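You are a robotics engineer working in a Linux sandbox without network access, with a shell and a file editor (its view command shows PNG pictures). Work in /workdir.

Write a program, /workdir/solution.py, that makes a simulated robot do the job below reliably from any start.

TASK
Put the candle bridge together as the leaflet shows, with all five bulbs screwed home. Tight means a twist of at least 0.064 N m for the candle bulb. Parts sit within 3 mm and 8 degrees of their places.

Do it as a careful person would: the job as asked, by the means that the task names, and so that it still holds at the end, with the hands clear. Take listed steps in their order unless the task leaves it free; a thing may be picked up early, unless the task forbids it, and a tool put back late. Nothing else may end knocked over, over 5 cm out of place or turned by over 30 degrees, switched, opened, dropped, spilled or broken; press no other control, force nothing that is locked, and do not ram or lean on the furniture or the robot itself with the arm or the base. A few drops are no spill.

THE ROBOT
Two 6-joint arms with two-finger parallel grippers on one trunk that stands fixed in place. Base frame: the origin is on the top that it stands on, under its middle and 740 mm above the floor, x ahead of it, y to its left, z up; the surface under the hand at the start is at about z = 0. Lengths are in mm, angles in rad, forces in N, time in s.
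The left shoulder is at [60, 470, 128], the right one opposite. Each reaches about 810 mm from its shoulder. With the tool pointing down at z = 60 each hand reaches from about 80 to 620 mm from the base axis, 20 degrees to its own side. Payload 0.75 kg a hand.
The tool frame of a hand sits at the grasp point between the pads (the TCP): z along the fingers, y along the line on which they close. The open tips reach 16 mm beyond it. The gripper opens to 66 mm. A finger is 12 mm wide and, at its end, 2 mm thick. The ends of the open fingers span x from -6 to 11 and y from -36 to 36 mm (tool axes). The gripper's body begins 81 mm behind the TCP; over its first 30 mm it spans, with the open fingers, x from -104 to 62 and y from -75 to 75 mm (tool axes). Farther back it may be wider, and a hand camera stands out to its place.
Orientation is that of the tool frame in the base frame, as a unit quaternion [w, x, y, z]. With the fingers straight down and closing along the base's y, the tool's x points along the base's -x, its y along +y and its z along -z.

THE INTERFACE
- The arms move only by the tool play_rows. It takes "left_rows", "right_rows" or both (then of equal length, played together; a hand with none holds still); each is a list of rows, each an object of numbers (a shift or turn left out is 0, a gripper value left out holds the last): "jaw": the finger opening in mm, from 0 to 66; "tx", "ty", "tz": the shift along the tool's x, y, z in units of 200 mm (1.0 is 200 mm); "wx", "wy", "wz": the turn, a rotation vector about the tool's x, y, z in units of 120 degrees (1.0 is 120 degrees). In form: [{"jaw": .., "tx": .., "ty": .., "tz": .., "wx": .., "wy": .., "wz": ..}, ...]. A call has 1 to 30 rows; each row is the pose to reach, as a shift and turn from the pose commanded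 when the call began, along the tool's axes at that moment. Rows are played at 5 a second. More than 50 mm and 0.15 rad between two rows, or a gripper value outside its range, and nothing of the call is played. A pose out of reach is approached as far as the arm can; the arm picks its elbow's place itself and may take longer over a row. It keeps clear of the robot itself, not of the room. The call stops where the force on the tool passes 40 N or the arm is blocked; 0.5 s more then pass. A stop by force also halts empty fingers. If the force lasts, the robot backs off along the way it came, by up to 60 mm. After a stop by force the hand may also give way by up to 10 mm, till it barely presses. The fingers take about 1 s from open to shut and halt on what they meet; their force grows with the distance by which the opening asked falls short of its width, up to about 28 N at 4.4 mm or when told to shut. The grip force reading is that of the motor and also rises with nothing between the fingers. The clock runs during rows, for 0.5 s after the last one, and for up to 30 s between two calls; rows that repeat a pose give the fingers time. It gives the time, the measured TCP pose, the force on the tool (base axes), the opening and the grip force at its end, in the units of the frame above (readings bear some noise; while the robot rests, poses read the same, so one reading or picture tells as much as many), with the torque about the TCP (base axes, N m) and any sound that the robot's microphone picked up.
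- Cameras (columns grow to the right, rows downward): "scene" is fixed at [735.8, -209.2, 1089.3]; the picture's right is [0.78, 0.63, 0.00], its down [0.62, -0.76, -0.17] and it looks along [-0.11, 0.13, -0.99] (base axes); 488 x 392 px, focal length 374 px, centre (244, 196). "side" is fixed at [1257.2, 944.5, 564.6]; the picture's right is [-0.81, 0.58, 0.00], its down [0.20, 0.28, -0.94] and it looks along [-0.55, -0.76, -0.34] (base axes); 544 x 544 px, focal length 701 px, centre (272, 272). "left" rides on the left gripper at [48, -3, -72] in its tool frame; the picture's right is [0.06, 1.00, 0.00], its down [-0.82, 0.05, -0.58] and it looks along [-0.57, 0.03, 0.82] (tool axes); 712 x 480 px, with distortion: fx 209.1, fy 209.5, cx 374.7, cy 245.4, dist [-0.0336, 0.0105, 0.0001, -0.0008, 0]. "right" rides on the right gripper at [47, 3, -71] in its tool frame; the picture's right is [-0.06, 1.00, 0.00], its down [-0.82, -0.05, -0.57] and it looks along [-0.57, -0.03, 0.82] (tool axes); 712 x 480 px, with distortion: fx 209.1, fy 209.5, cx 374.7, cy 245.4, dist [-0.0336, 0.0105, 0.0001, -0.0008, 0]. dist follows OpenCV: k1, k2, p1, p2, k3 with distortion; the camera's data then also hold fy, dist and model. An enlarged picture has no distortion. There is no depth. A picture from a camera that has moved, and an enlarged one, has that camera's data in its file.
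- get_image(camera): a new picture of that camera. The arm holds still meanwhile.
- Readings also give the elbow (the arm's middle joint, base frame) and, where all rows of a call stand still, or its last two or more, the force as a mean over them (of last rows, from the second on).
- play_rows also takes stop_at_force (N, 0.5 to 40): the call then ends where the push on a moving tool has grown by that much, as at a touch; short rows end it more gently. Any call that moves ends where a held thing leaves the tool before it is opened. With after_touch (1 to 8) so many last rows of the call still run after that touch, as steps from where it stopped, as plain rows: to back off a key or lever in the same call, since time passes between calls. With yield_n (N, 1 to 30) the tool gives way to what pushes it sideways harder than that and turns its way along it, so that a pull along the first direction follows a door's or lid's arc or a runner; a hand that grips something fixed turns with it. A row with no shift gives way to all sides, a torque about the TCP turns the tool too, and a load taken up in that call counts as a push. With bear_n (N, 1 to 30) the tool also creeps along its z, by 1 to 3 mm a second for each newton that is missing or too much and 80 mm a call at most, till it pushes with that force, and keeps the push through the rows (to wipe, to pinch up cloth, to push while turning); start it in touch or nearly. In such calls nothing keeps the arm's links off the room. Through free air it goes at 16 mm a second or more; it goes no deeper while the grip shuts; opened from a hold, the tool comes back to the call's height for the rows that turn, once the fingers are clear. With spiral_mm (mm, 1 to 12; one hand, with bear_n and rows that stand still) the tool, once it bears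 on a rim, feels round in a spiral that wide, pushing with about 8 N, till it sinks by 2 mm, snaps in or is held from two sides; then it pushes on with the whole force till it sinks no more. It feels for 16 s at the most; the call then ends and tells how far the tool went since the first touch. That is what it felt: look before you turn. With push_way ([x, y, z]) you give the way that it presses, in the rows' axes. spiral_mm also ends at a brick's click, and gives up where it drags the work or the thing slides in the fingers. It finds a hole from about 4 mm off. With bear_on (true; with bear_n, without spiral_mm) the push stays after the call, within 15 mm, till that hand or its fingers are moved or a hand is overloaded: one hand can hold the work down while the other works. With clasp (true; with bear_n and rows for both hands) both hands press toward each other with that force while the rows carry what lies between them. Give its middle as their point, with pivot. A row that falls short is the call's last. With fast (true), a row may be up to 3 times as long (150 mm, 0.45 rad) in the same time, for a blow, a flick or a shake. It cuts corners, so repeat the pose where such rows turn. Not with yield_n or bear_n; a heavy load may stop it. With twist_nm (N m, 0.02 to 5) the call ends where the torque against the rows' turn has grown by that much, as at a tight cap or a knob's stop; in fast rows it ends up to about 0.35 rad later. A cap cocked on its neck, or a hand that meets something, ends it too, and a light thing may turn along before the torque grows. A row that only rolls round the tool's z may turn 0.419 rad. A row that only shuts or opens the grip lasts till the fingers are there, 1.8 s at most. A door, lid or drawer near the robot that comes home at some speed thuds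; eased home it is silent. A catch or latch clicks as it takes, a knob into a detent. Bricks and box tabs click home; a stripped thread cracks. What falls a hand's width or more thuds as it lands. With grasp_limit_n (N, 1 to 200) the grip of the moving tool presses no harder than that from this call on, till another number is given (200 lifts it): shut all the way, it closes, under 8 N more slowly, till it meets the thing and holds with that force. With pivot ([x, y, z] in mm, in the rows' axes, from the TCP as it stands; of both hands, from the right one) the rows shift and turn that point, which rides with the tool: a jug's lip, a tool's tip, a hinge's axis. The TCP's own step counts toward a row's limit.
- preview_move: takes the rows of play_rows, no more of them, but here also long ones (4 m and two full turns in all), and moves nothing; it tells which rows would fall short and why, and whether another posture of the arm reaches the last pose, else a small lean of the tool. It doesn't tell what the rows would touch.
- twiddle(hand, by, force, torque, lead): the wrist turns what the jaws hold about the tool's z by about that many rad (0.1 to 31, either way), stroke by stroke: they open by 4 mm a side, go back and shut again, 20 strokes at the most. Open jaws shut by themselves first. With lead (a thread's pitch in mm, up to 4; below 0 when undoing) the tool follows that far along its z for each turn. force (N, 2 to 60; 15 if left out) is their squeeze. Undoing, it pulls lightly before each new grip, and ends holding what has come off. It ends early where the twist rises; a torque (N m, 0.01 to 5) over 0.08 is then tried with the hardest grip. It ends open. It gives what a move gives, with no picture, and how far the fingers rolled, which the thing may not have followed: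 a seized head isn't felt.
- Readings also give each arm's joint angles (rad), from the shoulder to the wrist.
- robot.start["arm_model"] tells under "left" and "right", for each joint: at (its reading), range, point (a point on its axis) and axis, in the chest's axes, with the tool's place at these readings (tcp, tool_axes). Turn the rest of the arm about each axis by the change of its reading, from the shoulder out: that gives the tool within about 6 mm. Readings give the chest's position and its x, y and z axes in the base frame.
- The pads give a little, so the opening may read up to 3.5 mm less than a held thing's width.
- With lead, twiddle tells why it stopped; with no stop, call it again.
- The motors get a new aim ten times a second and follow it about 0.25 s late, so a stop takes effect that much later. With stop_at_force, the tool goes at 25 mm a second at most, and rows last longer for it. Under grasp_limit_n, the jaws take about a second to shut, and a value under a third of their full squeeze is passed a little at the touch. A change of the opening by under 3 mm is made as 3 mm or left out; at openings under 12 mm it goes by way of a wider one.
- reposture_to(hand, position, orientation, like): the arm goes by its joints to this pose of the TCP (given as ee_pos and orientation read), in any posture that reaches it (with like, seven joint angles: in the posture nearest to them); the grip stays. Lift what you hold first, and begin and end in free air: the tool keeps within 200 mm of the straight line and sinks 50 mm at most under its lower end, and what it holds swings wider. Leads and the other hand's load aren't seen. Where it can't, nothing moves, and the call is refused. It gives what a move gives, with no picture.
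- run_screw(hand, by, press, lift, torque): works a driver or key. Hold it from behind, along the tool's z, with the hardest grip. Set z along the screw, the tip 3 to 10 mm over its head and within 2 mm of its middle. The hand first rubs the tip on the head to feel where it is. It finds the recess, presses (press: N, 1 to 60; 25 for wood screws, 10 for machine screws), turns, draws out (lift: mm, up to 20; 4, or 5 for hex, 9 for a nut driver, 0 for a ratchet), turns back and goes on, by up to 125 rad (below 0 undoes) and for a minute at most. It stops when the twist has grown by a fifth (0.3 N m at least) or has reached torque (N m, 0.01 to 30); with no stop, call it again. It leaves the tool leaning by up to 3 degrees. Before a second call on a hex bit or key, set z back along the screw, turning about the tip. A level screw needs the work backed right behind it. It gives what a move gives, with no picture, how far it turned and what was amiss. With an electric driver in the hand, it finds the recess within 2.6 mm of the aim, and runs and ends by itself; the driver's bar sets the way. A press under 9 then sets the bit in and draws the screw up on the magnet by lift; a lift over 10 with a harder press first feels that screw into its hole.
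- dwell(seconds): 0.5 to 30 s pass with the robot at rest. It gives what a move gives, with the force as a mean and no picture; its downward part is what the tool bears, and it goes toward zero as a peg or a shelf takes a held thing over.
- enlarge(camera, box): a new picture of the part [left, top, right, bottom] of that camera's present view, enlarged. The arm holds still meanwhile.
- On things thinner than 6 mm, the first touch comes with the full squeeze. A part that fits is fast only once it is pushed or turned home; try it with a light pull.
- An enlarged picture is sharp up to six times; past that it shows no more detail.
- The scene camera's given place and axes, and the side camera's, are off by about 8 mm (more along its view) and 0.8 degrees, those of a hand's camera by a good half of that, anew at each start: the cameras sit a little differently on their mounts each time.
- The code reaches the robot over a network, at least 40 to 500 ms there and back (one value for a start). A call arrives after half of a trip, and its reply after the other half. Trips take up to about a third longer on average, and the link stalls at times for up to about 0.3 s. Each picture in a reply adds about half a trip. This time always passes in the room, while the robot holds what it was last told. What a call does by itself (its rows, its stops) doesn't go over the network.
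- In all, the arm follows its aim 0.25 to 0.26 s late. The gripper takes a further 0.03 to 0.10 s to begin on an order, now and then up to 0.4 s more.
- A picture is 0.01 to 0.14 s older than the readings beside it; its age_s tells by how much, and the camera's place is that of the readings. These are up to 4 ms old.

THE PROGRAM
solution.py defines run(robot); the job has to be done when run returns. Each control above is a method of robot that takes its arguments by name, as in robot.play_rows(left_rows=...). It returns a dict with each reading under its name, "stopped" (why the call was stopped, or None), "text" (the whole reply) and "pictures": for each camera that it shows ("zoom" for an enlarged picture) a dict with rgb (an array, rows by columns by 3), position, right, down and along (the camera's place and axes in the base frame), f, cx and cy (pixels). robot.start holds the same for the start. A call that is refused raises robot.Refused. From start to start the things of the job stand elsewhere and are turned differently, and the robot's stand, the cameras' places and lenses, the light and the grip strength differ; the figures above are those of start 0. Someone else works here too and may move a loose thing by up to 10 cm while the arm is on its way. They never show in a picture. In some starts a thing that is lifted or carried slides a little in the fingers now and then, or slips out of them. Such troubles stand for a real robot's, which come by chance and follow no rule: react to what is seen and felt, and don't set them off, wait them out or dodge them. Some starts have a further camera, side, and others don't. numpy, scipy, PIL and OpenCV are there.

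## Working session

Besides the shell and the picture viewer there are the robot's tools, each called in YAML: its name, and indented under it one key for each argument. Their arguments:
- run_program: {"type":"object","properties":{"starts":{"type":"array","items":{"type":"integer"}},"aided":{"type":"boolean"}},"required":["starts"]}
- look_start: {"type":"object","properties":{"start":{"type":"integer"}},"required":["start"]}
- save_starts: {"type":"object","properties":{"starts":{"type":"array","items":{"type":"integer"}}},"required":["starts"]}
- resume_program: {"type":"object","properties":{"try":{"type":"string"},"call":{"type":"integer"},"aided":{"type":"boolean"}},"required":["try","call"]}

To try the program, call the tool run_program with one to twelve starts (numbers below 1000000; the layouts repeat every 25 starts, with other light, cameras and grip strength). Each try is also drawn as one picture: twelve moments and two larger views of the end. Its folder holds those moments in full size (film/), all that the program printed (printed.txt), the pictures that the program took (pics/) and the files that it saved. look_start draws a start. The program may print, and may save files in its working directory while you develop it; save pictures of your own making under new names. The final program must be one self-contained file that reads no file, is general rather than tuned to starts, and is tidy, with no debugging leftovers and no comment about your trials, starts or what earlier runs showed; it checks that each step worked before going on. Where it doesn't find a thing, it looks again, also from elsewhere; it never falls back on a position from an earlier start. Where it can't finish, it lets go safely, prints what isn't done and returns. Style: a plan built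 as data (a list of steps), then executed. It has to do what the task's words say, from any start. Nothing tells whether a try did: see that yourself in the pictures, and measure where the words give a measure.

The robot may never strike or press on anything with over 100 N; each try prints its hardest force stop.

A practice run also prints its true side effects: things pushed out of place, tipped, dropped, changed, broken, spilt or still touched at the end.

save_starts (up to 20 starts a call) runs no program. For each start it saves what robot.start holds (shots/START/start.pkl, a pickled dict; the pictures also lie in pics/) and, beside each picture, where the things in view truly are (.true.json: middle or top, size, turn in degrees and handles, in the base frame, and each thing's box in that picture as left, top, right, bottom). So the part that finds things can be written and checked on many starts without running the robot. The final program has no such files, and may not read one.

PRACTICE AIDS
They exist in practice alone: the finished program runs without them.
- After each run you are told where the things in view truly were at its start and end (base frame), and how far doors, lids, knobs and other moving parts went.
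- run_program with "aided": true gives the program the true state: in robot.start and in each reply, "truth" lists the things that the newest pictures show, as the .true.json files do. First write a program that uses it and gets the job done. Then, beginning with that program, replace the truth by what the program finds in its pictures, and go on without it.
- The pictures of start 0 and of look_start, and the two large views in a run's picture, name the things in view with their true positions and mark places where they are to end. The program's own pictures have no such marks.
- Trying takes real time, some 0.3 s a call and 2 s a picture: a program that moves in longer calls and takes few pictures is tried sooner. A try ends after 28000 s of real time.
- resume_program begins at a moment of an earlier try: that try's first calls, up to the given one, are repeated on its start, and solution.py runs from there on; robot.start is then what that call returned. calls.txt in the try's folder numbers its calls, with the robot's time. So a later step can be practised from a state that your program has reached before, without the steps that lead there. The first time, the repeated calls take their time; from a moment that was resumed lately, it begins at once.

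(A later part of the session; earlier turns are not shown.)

```bash
cd /workdir; cat src/i_job.py src/j_run.py
```

```text
# ---------------------------------------------------------------- the skills

# A bulb sinks by LEAD for each radian that it is turned; TIGHT is the twist, in N m, that it is turned home with.
LEAD, TIGHT = 1.8 / (2 * np.pi), 0.08
# Views of the bridge from which an arm learns its errors: a place in the bridge's frame, then tilt, roll and swing.
LESSONS = (((-20, 150, 230), 10, 0, 0), ((0, 110, 230), 25, 70, 0), ((-10, 60, 240), 35, 150, 0),
           ((10, 180, 200), 20, -80, -50), ((-40, 120, 220), 35, -20, 45), ((0, 100, 220), 15, -150, 0),
           ((-20, 200, 170), 45, 0, -20))
# Where on the table the scene camera, and then the hands' cameras, look for parts that are not on the boards.
FAR_CORNERS = ((330, 0), (620, 0), (380, -540), (620, -540), (380, 540), (620, 540))
SEARCH_PLACES = ((480, 250), (360, 150), (610, 130), (360, 340), (540, 370), (680, 280), (450, 520), (640, 500),
                 (360, 20), (580, 10), (220, 330))
# Where to try next when a part does not go in: along the camera's bearing, and across it. A tree looks a little
# nearer than it is, so it is aimed short.
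PROBES = ((0, 0), (-1.2, 0), (0.8, 0), (-2.6, 0), (-0.6, 1.4), (-0.6, -1.4), (2.0, 0), (-4.0, 0))
AIM_SHORT = {'tree': 0.8, 'cup': 0.0, 'sleeve': 0.0, 'bulb': 0.0}
# How a part may have slid between the pads: how widely to seek it, and about what lean.
SLIDES = ((1, 0), (1, 0), (2, 0), (3.5, 0), (2.5, 25), (2.5, -25), (2.5, 50), (2.5, -50))


def reaching(arm, p, tilt=0, roll=0, swing=0):
    bearing = np.arctan2(p[1] - arm.shoulder[1], p[0] - arm.shoulder[0])
    return pose(tool_axes(bearing + swing * arm.outward * DEG, tilt * DEG, roll * DEG), p)


def parking(arm):
    return reaching(arm, (260, 660 * arm.outward, 290))


def apart(A, B):
    """How far apart two level poses put the ends of a long fixture."""
    return max(dist(apply(A, end)[:2], apply(B, end)[:2]) for end in ((0, 200, 0), (0, -200, 0)))


class Job:
    """Looking, carrying and screwing, with what is known so far."""

    def __init__(self, robot):
        self.robot, self.arms = robot, [Arm(robot, side) for side in ('left', 'right')]
        self.world = self.scene_pose = None
        self.parked, self.stale, self.shaken, self.reviewed = set(), True, False, False

    # ------------------------------------------------------------ moving

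    def go(self, arm, T, without=()):
        """Bring a hand to a pose along a clear way, with the other one parked."""
        for other in self.arms:
            if other is not arm:
                self.park(other)
        self.travel(arm, T, without)

    def travel(self, arm, T, without=()):
        legs = route(Room(self.world, without), arm, T)
        if not legs:
            raise Mishap(f'no clear way for the {arm.side} arm')
        self.parked.discard(arm)
        self.reviewed = False
        arm.play(np.vstack([paced(leg, step) for leg, step in zip(legs, (22, 32, 18)) if len(leg) > 1]))

    def park(self, arm):
        if arm not in self.parked:
            if self.world:
                self.travel(arm, parking(arm))
            else:
                arm.follow(arm.joints_for(parking(arm))[None])
            self.parked.add(arm)

    def hover(self, arm, tool):
        back = clear_above(Room(self.world), arm, shifted(tool, -65 * tool[:3, 2]), 3)
        self.go(arm, back if back[2, 3] < tool[2, 3] + 150 else arm.tool_at(column(arm, tool)[8]))

    def recover(self):
        """After a mishap: notice what has left a hand, and let go of anything that is not being carried."""
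        for arm in self.arms:
            if arm.held and arm.grip(0, arm.held.squeeze) < arm.held.width - 6:
                arm.held, self.stale = None, True
            if not arm.held and arm.jaw == 0:
                arm.grip(arm.opening + 10)
        self.shaken = False

    def withdraw(self):
        """Lay down what a hand holds, and take both hands away."""
        for arm in self.arms:
            if arm.held:
                arm.held.seat = arm.held.spot = None
                self.put(arm)
            self.park(arm)

    # ------------------------------------------------------------ looking

    def survey(self):
        """Find the fixtures and the loose parts with the scene camera."""
        for arm in self.arms:
            self.park(arm)
        view = scene_mosaic(self.robot, self.scene_pose)
        fixtures = find_fixtures(view, self.world is None)
        if not fixtures:
            raise Mishap('the bridge is not in sight')
        if self.world:
            self.world.adopt({name: T for name, T in fixtures.items() if apart(T, self.world.fixtures[name]) > 5})
        else:
            self.world, self.scene_pose = World(fixtures), view.T
        for name in ('rack', 'stand'):
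            self.world.update(view, fixtures[name][:3, 3] - (40, 0, 0), 250, phantoms=self.world.phantoms)
        self.world.find_aboard(view)
        for x, y in FAR_CORNERS:
            around = np.array([x, y, 0.0])
            if self.world.short_of() or any(dist(part.centre, around) < 150 for part in self.world.loose()):
                self.world.update(view, around, 170, phantoms=self.world.phantoms)
        self.world.review(view)
        self.stale, self.reviewed = False, True

    def look_for(self, seat):
        """Find a loose part for a seat: with the scene camera, or else with the hands' cameras."""
        if not self.reviewed:
            self.survey()
        if not self.is_at_hand(seat):
            self.search(seat.kind)

    def search(self, kind):
        """Look about with the hands' cameras until a loose part of a kind is found."""
        for arm in self.arms if kind in STAND_HOLES else self.arms[::-1]:
            for x, y in SEARCH_PLACES:
                at = np.array([x, y * arm.outward, 10.0])
                if self.look_from_afar(arm, at):
                    self.world.update(arm.look(1.6, at), at, 120, self.in_the_way(arm))
                if self.world.loose(kind):
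                    return
        self.world.phantoms.clear()

    def look_from_afar(self, arm, at, aside=0.0):
        arm.spread_fingers()
        T = viewpoint(Room(self.world), arm, at, self.world.solids('bridge', 'leaflet'), aside)
        if T is not None:
            self.go(arm, T)
        return T is not None

    @staticmethod
    def in_the_way(arm):
        held = [(arm.held.part.shape, arm.tool @ arm.held.grip)] if arm.held else []
        return fingers(arm.tool, arm.opening) + held

    def fit_bridge(self, arm, view, about, spread):
        """The bridge's pose as one picture shows it."""
        T = self.world.fixtures['bridge']
        screens = self.in_the_way(arm) + self.world.solids('leaflet')
        base = self.world.solids('bridge')[:1]
        parts = [part.solid for part in self.world.parts if clearance(base, part.centre) < 160]
        for search in (True, False):
            change = T @ inverse(self.world.fixtures['bridge'])
            fit = fit_edges(view, placed(BRIDGE, T), about, spread, screens + placed(parts, change), search)
            T = fit.moved(T)
        return T, fit

    def calibrate(self, arm):
        """Learn what is amiss in an arm's readings from views of the bridge."""
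        arm.forget()
        arm.spread_fingers()
        bridge = self.world.fixtures['bridge']
        for place, tilt, roll, swing in LESSONS:
            T = reaching(arm, apply(bridge, np.multiply(place, (1, arm.outward, 1))), tilt, roll, swing)
            self.go(arm, shifted(clear_above(Room(self.world), arm, shifted(T, -15 * UP)), 15 * UP))
            view = arm.look(1.6)
            if not arm.sightings:
                known = self.world.solids(*FIXTURES) + self.in_the_way(arm)
                view.balance = arm.balance = grey_balance(view, known)
            seen, fit = self.fit_bridge(arm, view, view.eye.copy(), arm.camera_spread() * 1.5 + spread_of(0.5, 0.002))
            if fit.found > 0.55 and fit.least > 0.33 and fit.count > 250:
                arm.learn(bridge @ inverse(seen) @ view.T, fit.cov)
        arm.calibrated = len(arm.sightings) >= 5
        if not arm.calibrated:
            self.stale = True
            raise Mishap(f'the {arm.side} camera did not find the bridge')

    def find_bridge(self, arm, view, at):
        """The bridge's pose about a point of it, if it is seen; what is known of it follows if it has moved."""
        known = self.world.fixtures['bridge']
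        for shift, angle in ((1.5, 0.006), (8.0, 0.03)):
            T, fit = self.fit_bridge(arm, view, at, spread_of((shift, shift, 1.0), (0.004, 0.004, angle)))
            if fit.found > 0.55 and fit.least > 0.33:
                if fit.count > 250 and apart(T, known) > 1.5:
                    self.world.adopt({'bridge': level_pose(T)})
                return T
            if fit.found > 0.6 and dist(fit.twist[:3]) < 2:
                return T
        return None

    def need_bridge(self, arm, view, at):
        T = self.find_bridge(arm, view, at)
        arm.misses = arm.misses + 1 if T is None else 0
        if T is None:
            self.stale, arm.calibrated = arm.misses > 1, arm.misses < 6 or bool(arm.held)
            raise Mishap('the bridge is not where it was')
        return T

    @staticmethod
    def fit_part(view, shape, T, spread, screens, search=True):
        centre = apply(T, shape.centre)
        close = view.around(centre, shape.radius + 12, 0.15)
        fit = fit_edges(close, [(shape, T)], centre, spread, screens, search, 1.2)
        return fit.moved(T), fit

    def pinpoint(self, arm, view, part):
        """Fit a loose part to its edges; says whether they are there."""
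        others = [other.solid for other in self.world.parts if 0 < dist(other.centre, part.centre) < 90]
        screens = self.in_the_way(arm) + others + self.world.solids('bridge', 'rack', 'stand')
        T, fit = self.fit_part(view, part.shape, part.T, part.leeway(), screens)
        part.exact = fit.found > 0.42
        if part.exact:
            part.T, part.doubts = T, 0
            if not part.spot:
                part.lift_onto(self.world.terrain, view.eye)
        return part.exact

    def check_grip(self, arm, view, screens=()):
        """See how the part lies in the hand: as it did when last steady, or else slid."""
        carry, R = arm.held, np.kron(np.eye(2), arm.tool[:3, :3])
        screens, best = fingers(arm.tool, arm.opening) + list(screens), (0, None, None, 0)
        for k, (scale, lean) in enumerate(SLIDES):
            guess = arm.tool @ nudged(carry.steady_grip, np.r_[0, 0, 0, 0, lean * DEG, 0], PAD)
            spread = R @ spread_of((1.5 * scale, 0.7, 1.5 * scale), (0.02, 0.06 * scale, 0.02))
            T, fit = self.fit_part(view, carry.part.shape, guess, spread, screens, k > 0)
            grip = inverse(arm.tool) @ T
            slide = dist(apply(grip @ inverse(carry.steady_grip), PAD), PAD)
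            slide += 20 * angle_between(grip[:3, 2], carry.steady_grip[:3, 2])
            worth = fit.count * dist(fit.about + fit.twist[:3], view.eye) * (fit.found - 0.3) / (1 + slide / 50)
            best = max(best, (worth, grip, slide, fit.found), key=lambda entry: entry[0])
            if k and best[3] > 0.7:
                break
        _, grip, slide, found = best
        if found > 0.42:
            carry.grip, carry.steady_grip = grip, grip if slide > 3.5 else carry.steady_grip
        return found > 0.42

    def check_seats(self, arm, part):
        """Look at a part on the bridge, and compare it and all others in plain sight with their places."""
        view = arm.look(1.8, part.centre)
        bridge = self.find_bridge(arm, view, part.centre)
        for seen in self.world.aboard() if bridge is not None else ():
            others = [other.solid for other in self.world.parts if other is not seen]
            change = bridge @ inverse(self.world.fixtures['bridge'])
            due, screens = change @ seen.T, self.in_the_way(arm) + others + placed(BRIDGE, bridge)
            T, fit = self.fit_part(view, seen.shape, due, seen.leeway(), screens)
            if fit.count < (25 if seen is part else 40) or angle_between(view.eye - seen.centre, UP) < 15 * DEG:
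                continue
            if seen.seated:
                home = fit.found > 0.45 and dist(T[:3, 3], due[:3, 3]) < 2.8 and angle_between(T[:3, 2], UP) < 7 * DEG
                seen.doubts = max(seen.doubts - 1, 0) if home else min(seen.doubts + 1, 3)
                seen.checked = not seen.doubts
            elif fit.found > 0.45:
                seen.T, seen.exact = inverse(change) @ T, True

    def inspect(self, kind):
        """Look from up to four sides at each doubtful seated part of a kind; one that is amiss is sought anew."""
        for aside, part in itertools.product((0.0, 1.6, -1.6, 3.1), self.world.seated(kind)):
            at = part.centre + (0.6 * part.shape.r + 5) * directions(np.pi / 2, np.pi + aside)
            arm = self.arms[int(part.centre[1] < 0)]
            if not part.checked and self.look_from_afar(arm, at, aside):
                self.check_seats(arm, part)
        for part in self.world.seated(kind):
            if not part.checked and part.doubts >= 2:
                if self.world.is_covered(part):
                    print(f'A {kind} does not seem to sit well, and other parts are on top of it.')
                else:
                    self.world.drop(part)
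                    self.stale = True
            part.checked = True

    # ------------------------------------------------------------ carrying

    def follow_part(self, carry, part):
        """Move a planned grip along with a part that was seen anew; says whether it still serves."""
        planned, T = carry.tool @ carry.grip, part.T
        if part.kind == 'sleeve' and T[:3, 2] @ planned[:3, 2] < 0:
            T = T @ pose(rot_y(np.pi), (0, 0, part.shape.top))
        if dist(T[:3, 3], planned[:3, 3]) > 12 or angle_between(T[:3, 2], planned[:3, 2]) > 10 * DEG:
            return False
        tools = np.array([nudged(carried_along(carry.tool, planned, T), np.r_[0, 0, 0, T[:3, 2] * a], T[:3, 3])
                          for a in np.array([0, 2, -2, 4, -4, 8, -8]) * DEG])
        cost, jaws = judge(Room(self.world, [part]), carry.arm, tools, carry.width, 12.0)
        k = np.argmin(cost + 0.01 * np.arange(len(tools)))
        carry.part, carry.tool, carry.jaw = part, tools[k], jaws[k]
        return cost[k] < np.inf

    def find_again(self, arm, part):
        """The part that a hovering hand sees where one was thought to be."""
        view, was = arm.look(2, part.centre), part.centre
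        if part.spot:
            self.find_bridge(arm, view, was)
        if (part.exact or part.spot) and self.pinpoint(arm, view, part):
            return part
        if part.spot:
            self.world.drop(part)
        seen = [other for other in self.world.update(view, was, 70, self.in_the_way(arm))
                if other.kind == part.kind and dist(other.centre, was) < 25]
< truncated lines 298-316 >
...lf.follow_part(carry, part):
            return
        arm.jaw = float(carry.jaw)
        self.go(arm, arm.tool_at(column(arm, carry.tool)[4]))
        if not (self.pinpoint(arm, arm.look(3, part.centre), part) and self.follow_part(carry, part)):
            part.failures += 0.7
            return
        arm.jaw, start, goal = float(carry.jaw), raised(carry.tool, 22), apply(carry.tool, PAD)
        part.failures, part.exact = part.failures + 2, False
        try:
            arm.slide(start, 8)
            if arm.ease(PAD, goal, unit(goal - apply(start, PAD)), 5, 8, 1.2) > 3.5:
                raise Mishap(f'the fingers do not get round a {part.kind}')
            if not -5 < arm.grip(0, carry.squeeze) - carry.width < 1.5:
                raise Mishap(f'the grip on a {part.kind} reads {arm.opening} mm')
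        except Mishap:
            self.world.snags.append(carry.tool)
            self.stale = True
            raise
        carry.grip = carry.steady_grip = centred(inverse(arm.tool) @ carry.tool @ carry.grip)
        arm.held = carry
        self.world.drop(part)
        arm.follow(column(arm, arm.tool)[1:4], 9)
        self.check_grip(arm, arm.look(2.5, apply(arm.tool @ carry.grip, part.shape.centre)))
        carry.steady_grip = carry.grip

    def put(self, arm):
        """Bring the held part to its spot, or to the best one that its true grip allows."""
        carry = arm.held
        carry.failures += 1
        if carry.failures > 3:
            carry.seat = carry.spot = None
        planner = Planner(self.world, self.arms, carry.part.kind, carry.seat)
        spot, tool, jaw = planner.leave(carry) or self.any_rest(arm)
        if spot.fixture and spot not in self.world.visited:
            self.world.visited.append(spot)
        if not spot.fixture:
            self.set_down(arm, spot, tool, jaw)
        elif self.insert(arm, spot, tool, jaw, planner.room):
            part = self.let_go(arm, jaw, spot.pose(self.world, spot.at_rest))
            part.spot, part.seated = spot, spot is carry.seat
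            arm.follow(column(arm, arm.tool)[1:6], 14)
            self.check_seats(arm, part)

    def any_rest(self, arm):
        """A pose in which the hand can let go of its part just over the table, however the part lies in it."""
        room, carry = Room(self.world), arm.held
        spots = table_spots(self.world, room, carry.part.kind, True)
        spot = min(spots, key=lambda spot: dist(spot.mouth, arm.shoulder))
        tool = reaching(arm, spot.mouth * (1, 1, 0))
        tool[2, 3] = max(18, 1 - apply(tool @ carry.grip, carry.part.shape.corners)[:, 2].min())
        T = tool @ carry.grip
        return Spot(carry.part.kind, None, T[:3, 3], axis=T[:3, 2]), tool, min(carry.width + 20, WIDE_OPEN)

    def let_go(self, arm, jaw, T):
        part, arm.held = Part(arm.held.part.kind, T), None
        self.world.add(part)
        arm.grip(jaw)
        return part

    def set_down(self, arm, spot, tool, jaw):
        """Lower the held part onto the table and let go."""
        carry, T = arm.held, spot.pose(self.world, 0)
        self.go(arm, shifted(tool, 25 * UP))
        self.check_grip(arm, arm.look(2.5, apply(arm.tool @ carry.grip, carry.part.shape.centre)))
        tool = carried_along(tool, tool @ carry.grip, T)
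        tool[2, 3] += max(0, 2 - Room.points(arm, arm.joints_for(tool)[None], jaw)[0, :, 2].min())
        arm.slide(shifted(tool, 10 * UP), 6)
        arm.ease(PAD, apply(tool, PAD) - 1.5 * UP, -UP, 3, 0, 3)
        self.let_go(arm, jaw, T)
        arm.follow(column(arm, arm.tool)[1:4], 9)

    def insert(self, arm, spot, tool, jaw, room):
        """Line the held part up over a hole or post, feel it in and lower it; gives up if its grip no longer serves.

        A part that only just dips has met the rim's slope, and is pushed on from where that has led it."""
        carry, kind = arm.held, spot.kind
        mouth = spot.pose(self.world, 0)[:3, 3]

        def look():
            view = arm.look(1.8, (mouth + apply(arm.tool, PAD)) / 2)
            if not self.check_grip(arm, view, self.world.solids('bridge')):
                raise Mishap(f'the {kind} is not seen in the hand')
            return view

        def at_depth(depth):
            return carried_along(tool, tool @ carry.grip, pose(p=mouth - depth * UP))

        def depth_now():
            return mouth[2] - (arm.tool @ carry.grip)[2, 3]

        def deepest():
            depths = np.linspace(spot.let_go, spot.at_rest + (1 if kind in STAND_HOLES else -4), 10)
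            way = arm.joints_for(np.array([at_depth(depth) for depth in depths]))
            roomy = (room.cost(arm, way, jaw) < 0.5) & within_limits(way)
            return depths[max(np.argmin(np.r_[roomy, False]) - 1, 0)]

        self.hover(arm, at_depth(-ABOVE))
        bridge = self.find_bridge(arm, look(), mouth)
        mouth = apply(self.need_bridge(arm, arm.look(1.2, mouth), mouth) if bridge is None else bridge, spot.mouth)
        self.go(arm, at_depth(-ABOVE - 2))
        for along, across in PROBES:
            mouth = apply(self.need_bridge(arm, look(), mouth), spot.mouth)
            mouth += rot_z(np.arctan2(*(mouth - arm.camera[:3, 3])[1::-1])) @ (along - AIM_SHORT[kind], across, 0)
            if judge(room, arm, at_depth(min(spot.let_go, 7))[None], carry.width - 4, 10.0)[0][0] == np.inf:
                return False
            arm.slide(at_depth(-9), 4)
            arm.ease(carry.grip[:3, 3], mouth - 5 * UP, -UP, 2, 6)
            look()
            if 0.9 < depth_now() < 3:
                mouth[:2] = (arm.tool @ carry.grip)[:2, 3]
                arm.ease(carry.grip[:3, 3], mouth - 5 * UP, -UP, 2, 0, 1.5)
                look()
            if depth_now() > 2.2:
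                height, depth = apply(inverse(carry.grip), PAD)[2], deepest()
                if kind != 'bulb':
                    arm.ease(apply(carry.grip, height * UP), mouth + (height - depth) * UP, -UP, 2 + depth / 8, 0, 1.5)
                if depth_now() > spot.enough:
                    return True
            arm.slide(shifted(arm.tool, (depth_now() + 8) * UP), 8)
            arm.slide(at_depth(-ABOVE - 10), 8)
            arm.slide(at_depth(-ABOVE - 2), 8)
        self.world.snags.append(tool)
        raise Mishap(f'the {kind} does not go in')

    def plan_carry(self, seat):
        """The next carry towards filling a seat: of a part for it, or of one that is in the way."""
        world, parts = self.world, self.world.loose(seat.kind)

        def first_carry(*without):
            return Planner(world, self.arms, seat.kind, seat, without).first_carry(parts)

        carry = first_carry() if world.is_free(seat) else None
        if carry:
            carry.seat = seat
            return carry
        marks = [part.centre for part in parts] + [seat.pose(world, 0)[:3, 3]]
        gaps = {other: min(dist(other.centre, mark) or np.inf for mark in marks) for other in world.loose()}
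        for other in sorted(gaps, key=gaps.get)[:4]:
            if not carry and gaps[other] < 120 and first_carry(other):
                carry = Planner(world, self.arms, other.kind).first_carry([other])
        return carry

    def fill(self, seat):
        """One move towards filling a seat: put down what a hand holds, or else take a part."""
        laden = [arm for arm in self.arms if arm.held]
        if laden:
            self.put(laden[0])
        elif carry := self.plan_carry(seat):
            self.take(carry)
        else:
            for part in self.world.loose(seat.kind):
                self.look_closer(part)
            raise Mishap(f'no {seat.kind} can be taken')

    def look_closer(self, part):
        arm, was = self.arms[int(part.centre[1] < 0)], part.centre
        part.failures += 1
        if self.look_from_afar(arm, was + 8 * UP, part.failures * 1.3):
            view = arm.look(2, was)
            for found in self.world.update(view, was, 70, self.in_the_way(arm)):
                self.pinpoint(arm, view, found)

    # ------------------------------------------------------------ screwing

    def bulb_depth(self, arm, bulb):
        """The mouth of a bulb's socket, on the bulb's own axis, and how deep the bulb is in it."""
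        view = arm.look(1.8, bulb.T[:3, 3])
        bridge = self.need_bridge(arm, view, bulb.T[:3, 3])
        mouth = (apply(bridge, bulb.spot.mouth) + bulb.spot.pose(self.world, 0)[:3, 3]) / 2
        T, fit = self.fit_part(view, bulb.shape, pose(p=(*mouth[:2], bulb.T[2, 3])), spread_of((1.2, 1.2, 1.5), 0.02),
                               self.in_the_way(arm) + placed(BRIDGE, bridge))
        bulb.doubts = bulb.doubts + 1 if fit.found < 0.45 else 0
        if bulb.doubts:
            bulb.checked = False
            raise Mishap('a bulb is not seen in its socket')
        depth = mouth[2] - T[2, 3]
        bulb.T = bulb.spot.pose(self.world, depth)
        return T[:3, 3] + depth * UP, depth

    def screw(self, seat):
        """Turn a bulb clockwise in strokes until it is seen to be down and keeps resisting, or the pads slip."""
        bulb = self.world.in_seat(seat)
        if bulb.doubts and not bulb.checked:
            self.inspect('bulb')
            return
        stroke = longest_stroke(Room(self.world, [bulb]), self.arms, seat.pose(self.world, BULB_HOME))
        if not stroke:
            raise Mishap('no hand can turn the bulb')
        arm, grip, start, arc = stroke
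        start += np.arctan2(self.world.fixtures['bridge'][1, 0], self.world.fixtures['bridge'][0, 0])

        def tools(turns, depths):
            return pose(rot_z(start - turns), mouth - np.multiply.outer(depths, UP)) @ inverse(grip)

        mouth, arm.jaw = seat.pose(self.world, 0)[:3, 3], SCREW_JAW
        self.go(arm, raised(tools(0.0, 0.0), 35))
        mouth, depth = self.bulb_depth(arm, bulb)
        turned, history, firmness = 0.0, [], 0
        while turned < 50 and len(history) < 40:
            arm.settle(tools(0.0, depth), (1.5, 1.5, 2), PAD, 2)
            mouth, depth = self.bulb_depth(arm, bulb)
            history.append((turned, depth))
            resists = firmness >= 3 and depth > BULB_HOME - 0.3 * min(firmness + 1, 8)
            slips = depth > BULB_HOME - 1.5 and any(turned - then > 14 and depth - was < 1 for then, was in history)
            if resists or slips:
                bulb.tight = bulb.checked = True
                break
            turns = np.linspace(0, min(arc, max(BULB_HOME - depth, 0) / LEAD + 2.9), 60)
            depths = np.minimum(depth + turns * LEAD, max(depth, BULB_HOME))
            if dist(arm.settle(tools(0.0, depth), (0.7, 0.7, 1.2), grip[:3, 3], 4)) > 4:
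                continue
            press = 0.7 if depth > BULB_ENGAGED else 3.0
            k, stalled = self.stroke(arm, arm.joints_for(tools(turns, depths + press)))
            firmness = firmness + (2 if turns[k] < 0.6 else 1) if stalled else 0
            turned, depth = turned + turns[k], depths[k]
            arm.follow(arm.joints_for(tools(turns[k::-1], np.full(k + 1, depth))))
        arm.follow(column(arm, arm.tool)[1:6], 14)
        if not bulb.tight:
            raise Mishap('the bulb does not go home')
        self.check_seats(arm, bulb)

    @staticmethod
    def stroke(arm, path):
        """Grip a bulb, turn it along a joint path and let go; gives the point reached and whether the twist rose."""
        if abs(arm.grip(0, SCREW_SQUEEZE) - 16.5) > 3:
            raise Mishap('the fingers missed the bulb')
        try:
            arm.play(paced(path), touching=True, twist_nm=TIGHT)
            stalled = False
        except Stopped:
            stalled = True
        arm.grip(SCREW_JAW)
        return int(np.abs(path - arm.q).sum(1).argmin()), stalled

    # ------------------------------------------------------------ what is done

    def is_steady(self):
        return not self.shaken

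    def is_surveyed(self):
        return not self.stale

    @staticmethod
    def is_calibrated(arm):
        return arm.calibrated

    def is_filled(self, seat):
        return bool(self.world and self.world.in_seat(seat))

    def is_at_hand(self, seat):
        laden = any(arm.held for arm in self.arms)
        return self.is_filled(seat) or laden or bool(self.world and self.world.loose(seat.kind))

    def is_tight(self, seat):
        return self.is_filled(seat) and self.world.in_seat(seat).tight

    def is_inspected(self, kind):
        return all(self.is_filled(seat) and self.world.in_seat(seat).checked for seat in SEATS[kind])

    def is_reviewed(self):
        return self.reviewed

    def is_withdrawn(self):
        return all(arm in self.parked and not arm.held for arm in self.arms)


# ---------------------------------------------------------------- the plan

# The leaflet's order of the kinds; within a kind, the places that are hardest to reach come first.
ORDER = {'tree': (1, 2, 0, 3), 'cup': (4, 3, 2, 1, 0), 'sleeve': (4, 3, 2, 1, 0), 'bulb': (0, 1, 2, 3, 4)}
Step = namedtuple('Step', 'words action is_done subject tries')


def make_plan(job):
    plan = [Step('get over a mishap', job.recover, job.is_steady, (), 100),
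            Step('find the bridge and the parts', job.survey, job.is_surveyed, (), 40)]
    plan += [Step(f'line the {arm.side} arm up with the bridge', job.calibrate, job.is_calibrated, (arm,), 6)
             for arm in job.arms]
    for kind, places in ORDER.items():
        for place in places:
            seat = SEATS[kind][place]
            plan.append(Step(f'find a {kind} for place {place + 1}', job.look_for, job.is_at_hand, (seat,), 6))
            plan.append(Step(f'put a {kind} in place {place + 1}', job.fill, job.is_filled, (seat,), 30))
            if kind == 'bulb':
                plan.append(Step(f'screw bulb {place + 1} home', job.screw, job.is_tight, (seat,), 12))
        plan.append(Step(f'check the {kind}s', job.inspect, job.is_inspected, (kind,), 20))
    return plan + [Step('take the hands away', job.withdraw, job.is_withdrawn, (), 10),
                   Step('look the finished bridge over', job.survey, job.is_reviewed, (), 4)]


def unfinished(plan):
    return [step for step in plan if not step.is_done(*step.subject)]


def execute(job, plan):
    """Work on the first step that is not done, until all are done or one has had all its tries."""
    tried = Counter()
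    while (left := unfinished(plan)) and tried[left[0]] < left[0].tries:
        step = left[0]
        tried[step] += 1
        try:
            step.action(*step.subject)
        except (Mishap, job.robot.Refused, ArithmeticError, LookupError, ValueError, cv2.error) as mishap:
            print(f'Trouble while trying to {step.words}: {mishap}')
            job.shaken = True


def run(robot):
    job = Job(robot)
    plan = make_plan(job)
    execute(job, plan)
    execute(job, [step for step in plan if step.action in (job.recover, job.withdraw)])
    for step in unfinished(plan):
        print('Not done:', step.words)
```

```bash
cd /workdir; sed -n 290,320p src/i_job.py; cat src/g_world.py
```

```text
        if part.spot:
            self.find_bridge(arm, view, was)
        if (part.exact or part.spot) and self.pinpoint(arm, view, part):
            return part
        if part.spot:
            self.world.drop(part)
        seen = [other for other in self.world.update(view, was, 70, self.in_the_way(arm))
                if other.kind == part.kind and dist(other.centre, was) < 25]
        found = min(seen, key=lambda other: dist(other.centre, was), default=part)
        if seen:
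            self.world.drop(part)
        if found in self.world.parts and (self.pinpoint(arm, view, found) or not found.doubts):
            return found
        self.world.drop(part)
        if part.kind in self.world.short_of():
            self.world.phantoms.append(part)
            self.stale = True
        raise Mishap(f'a {part.kind} is not where it was')

    def take(self, carry):
        """Look at a part from afar and from near, grip it and lift it, unless it lies otherwise than planned."""
        arm = carry.arm
        arm.spread_fingers()
        self.hover(arm, carry.tool)
        part = self.find_again(arm, carry.part)
        part.failures += 0.3
        if not self.follow_part(carry, part):
            return
        arm.jaw = float(carry.jaw)
        self.go(arm, arm.tool_at(column(arm, carry.tool)[4]))
        if not (self.pinpoint(arm, arm.look(3, part.centre), part) and self.follow_part(carry, part)):


# ---------------------------------------------------------------- what is known of the workplace

COUNTS = {'tree': 4, 'cup': 5, 'sleeve': 5, 'bulb': 5}
POST_MOUTHS = [foot + POST_HEIGHT * UP for foot in POST_FEET]
# How far below the mouth of its place a part's foot is: at the least and as a rule when it is let go, and at rest.
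DEPTHS = {'tree': (4.5, 9.0, 12.0), 'cup': (6.0, 22.0, POST_HEIGHT + 0.7), 'sleeve': (10.0, 35.0, POST_HEIGHT - 1.7),
          'bulb': (2.3, 4.2, 4.2)}
STAND_DEPTHS = {'tree': 12.0, 'bulb': 10.3}
BULB_ENGAGED, BULB_HOME = 5.5, 9.7


class Spot:
    """A place for a part: a hole or post of a fixture with the depths below its mouth, or a patch of the table."""

    def __init__(self, kind, fixture, mouth, depths=(0.0, 0.0, 0.0), axis=UP, risk=0.0):
        self.kind, self.fixture, self.mouth, self.axis = kind, fixture, np.array(mouth, float), axis
        (self.enough, self.let_go, self.at_rest), self.risk = depths, risk

    def pose(self, world, depth):
        own = axis_pose(self.mouth - depth * UP, self.axis)
        return world.fixtures[self.fixture] @ own if self.fixture else own


SEATS = {kind: [Spot(kind, 'bridge', mouth, DEPTHS[kind], risk=1.0)
                for mouth in (TREE_HOLES if kind == 'tree' else POST_MOUTHS)] for kind in SHAPES}
STAND_SPOTS = [Spot(kind, 'stand', mouth, (depth,) * 3)
               for kind, depth in STAND_DEPTHS.items() for mouth in STAND_HOLES[kind]]
# On its way from one arm to the other, a tree may wait in an empty socket, where it can lean.
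SOCKET_SPOTS = [Spot('tree', 'bridge', mouth, (7.0, 9.0, 11.0), risk=0.7) for mouth in POST_MOUTHS[1:4]]
SOCKET_LEANS = [(0, 0)] + [(tilt * DEG, bearing * DEG) for tilt in (7, 14) for bearing in range(0, 360, 30)]


class World:
    """The poses of the fixtures and the parts.

    Phantoms were not there on a closer look, snags are tool poses that failed; parts were brought to visited spots."""

    def __init__(self, fixtures):
        self.fixtures, self.parts, self.phantoms, self.snags, self.visited = fixtures, [], [], [], []
        self.terrain = Terrain(fixtures)

    def solids(self, *names):
        return [solid for name in names for solid in placed(FIXTURES[name], self.fixtures[name])]

    def screens(self):
        return [(LEAFLET_SPACE, self.fixtures['leaflet']), (BEYOND_TABLE, self.fixtures['edge'])]

    def loose(self, kind=None):
        return [part for part in self.parts if not part.seated and kind in (None, part.kind)]

    def seated(self, kind=None):
        return [part for part in self.parts if part.seated and kind in (None, part.kind)]

    def aboard(self):
        return [part for part in self.parts if part.spot]

    def in_seat(self, seat):
        return next((part for part in self.seated() if part.spot is seat), None)

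    def short_of(self):
        return [kind for kind, count in COUNTS.items() if len(self.trusted(kind)) < count]

    def trusted(self, kind):
        return [part for part in self.parts if part.kind == kind and (part.seated or not part.doubts)]

    def is_covered(self, part):
        return any(other.spot.mouth[1] == part.spot.mouth[1] and other.centre[2] > part.centre[2]
                   for other in self.seated())

    def adopt(self, fixtures):
        """Take in new poses of fixtures; the parts on the bridge ride with it."""
        back = inverse(self.fixtures['bridge'])
        self.fixtures.update(fixtures)
        for part in self.aboard():
            part.T = self.fixtures['bridge'] @ back @ part.T
        self.terrain = Terrain(self.fixtures)

    def is_free(self, spot):
        T = spot.pose(self, spot.at_rest)
        centre, r = apply(T, SHAPES[spot.kind].centre), SHAPES[spot.kind].r
        others = self.parts if spot.kind == 'tree' else self.loose()
        return not self.in_seat(spot) and clearance([part.solid for part in others], centre) > r + 1

    def evidence(self, view, around, radius, screens=()):
        return Evidence(view.around(around, radius + 45, 0.8), self.terrain, self.solids('bridge', 'rack', 'stand'),
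                        self.screens() + list(screens))

    def update(self, view, around, radius, screens=(), phantoms=()):
        """Find anew the parts that a view shows about a point; one that should be there and is not found is doubted."""
        def inside(part):
            return not part.spot and dist(part.centre[:2], around[:2]) < radius

        def rivals(part):
            return [old for old in self.loose()
                    if (old.kind == part.kind and dist(old.centre, part.centre) < 1.6 * old.shape.r)
                    or (old in shown and clearance([part.solid], old.centre) < old.shape.r - 1)]

        evidence = self.evidence(view, around, radius, screens)
        shown = [part for part in self.parts
                 if inside(part) and evidence.shows(part, [other for other in self.parts if other is not part])]
        evidence.explain([part for part in self.parts if part not in shown])
        likely = [Part(spot.kind, spot.pose(self, spot.at_rest), 4.0) for spot in STAND_SPOTS]
        likely += [Part(part.kind, part.T, 0.5) for part in shown]
        found = [part for part in evidence.find(around, radius, filter(inside, likely))
                 if not any(other.kind == part.kind and dist(other.centre, part.centre) < 12 for other in phantoms)
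                 and not any(old.share > 2 * part.share and not old.doubts for old in rivals(part))]
        for part in shown:
            part.doubts += 1
        for part in found:
            for old in rivals(part):
                part.failures = max(part.failures, old.failures)
                self.drop(old)
        self.parts = [part for part in self.parts if part.spot or part.doubts < 3] + found
        for kind, count in COUNTS.items():
            ranked = sorted(self.trusted(kind), key=lambda part: (bool(part.spot), part.share + 0.1 * (part in found)))
            for part in ranked[:-count]:
                self.drop(part)
        return [part for part in found if part in self.parts]

    def find_aboard(self, view):
        """Find again parts of the kinds that are short, at the places on the bridge that such parts were brought to."""
        taken = [part.spot for part in self.aboard()]
        spots = [spot for spot in self.visited if spot.kind in self.short_of() and spot not in taken]
        evidence = self.evidence(view, self.fixtures['bridge'][:3, 3], 215) if spots else None
        for spot in spots:
            T, seated = spot.pose(self, spot.at_rest), spot not in SOCKET_SPOTS
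            poses = [T] if seated else [axis_pose(T[:3, 3], directions(*lean)) for lean in SOCKET_LEANS]
            part = max((evidence.best_near(Part(spot.kind, P)) for P in poses), key=lambda part: part.score)
            if part.score > 0:
                part.T, part.spot, part.seated, part.checked = T if seated else part.T, spot, seated, seated
                self.add(part)

    def review(self, view):
        """With a view of the whole table: forget doubted parts that are not needed; doubt seated ones not seen."""
        self.parts = [part for part in self.parts if part in self.trusted(part.kind) or part.kind in self.short_of()]
        evidence = self.evidence(view, self.fixtures['bridge'][:3, 3], 215) if self.seated() else None
        for part in self.seated():
            score, most = evidence.rate(evidence.best_near(part))
            part.checked &= score > -0.1 * (most + 3)

    def add(self, part):
        self.parts.append(part)
        self.phantoms = [other for other in self.phantoms if dist(other.centre, part.centre) > 30]

    def drop(self, part):
        """Forget a part that is not where it was thought to be."""
        if part in self.parts:
            self.parts.remove(part)
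```

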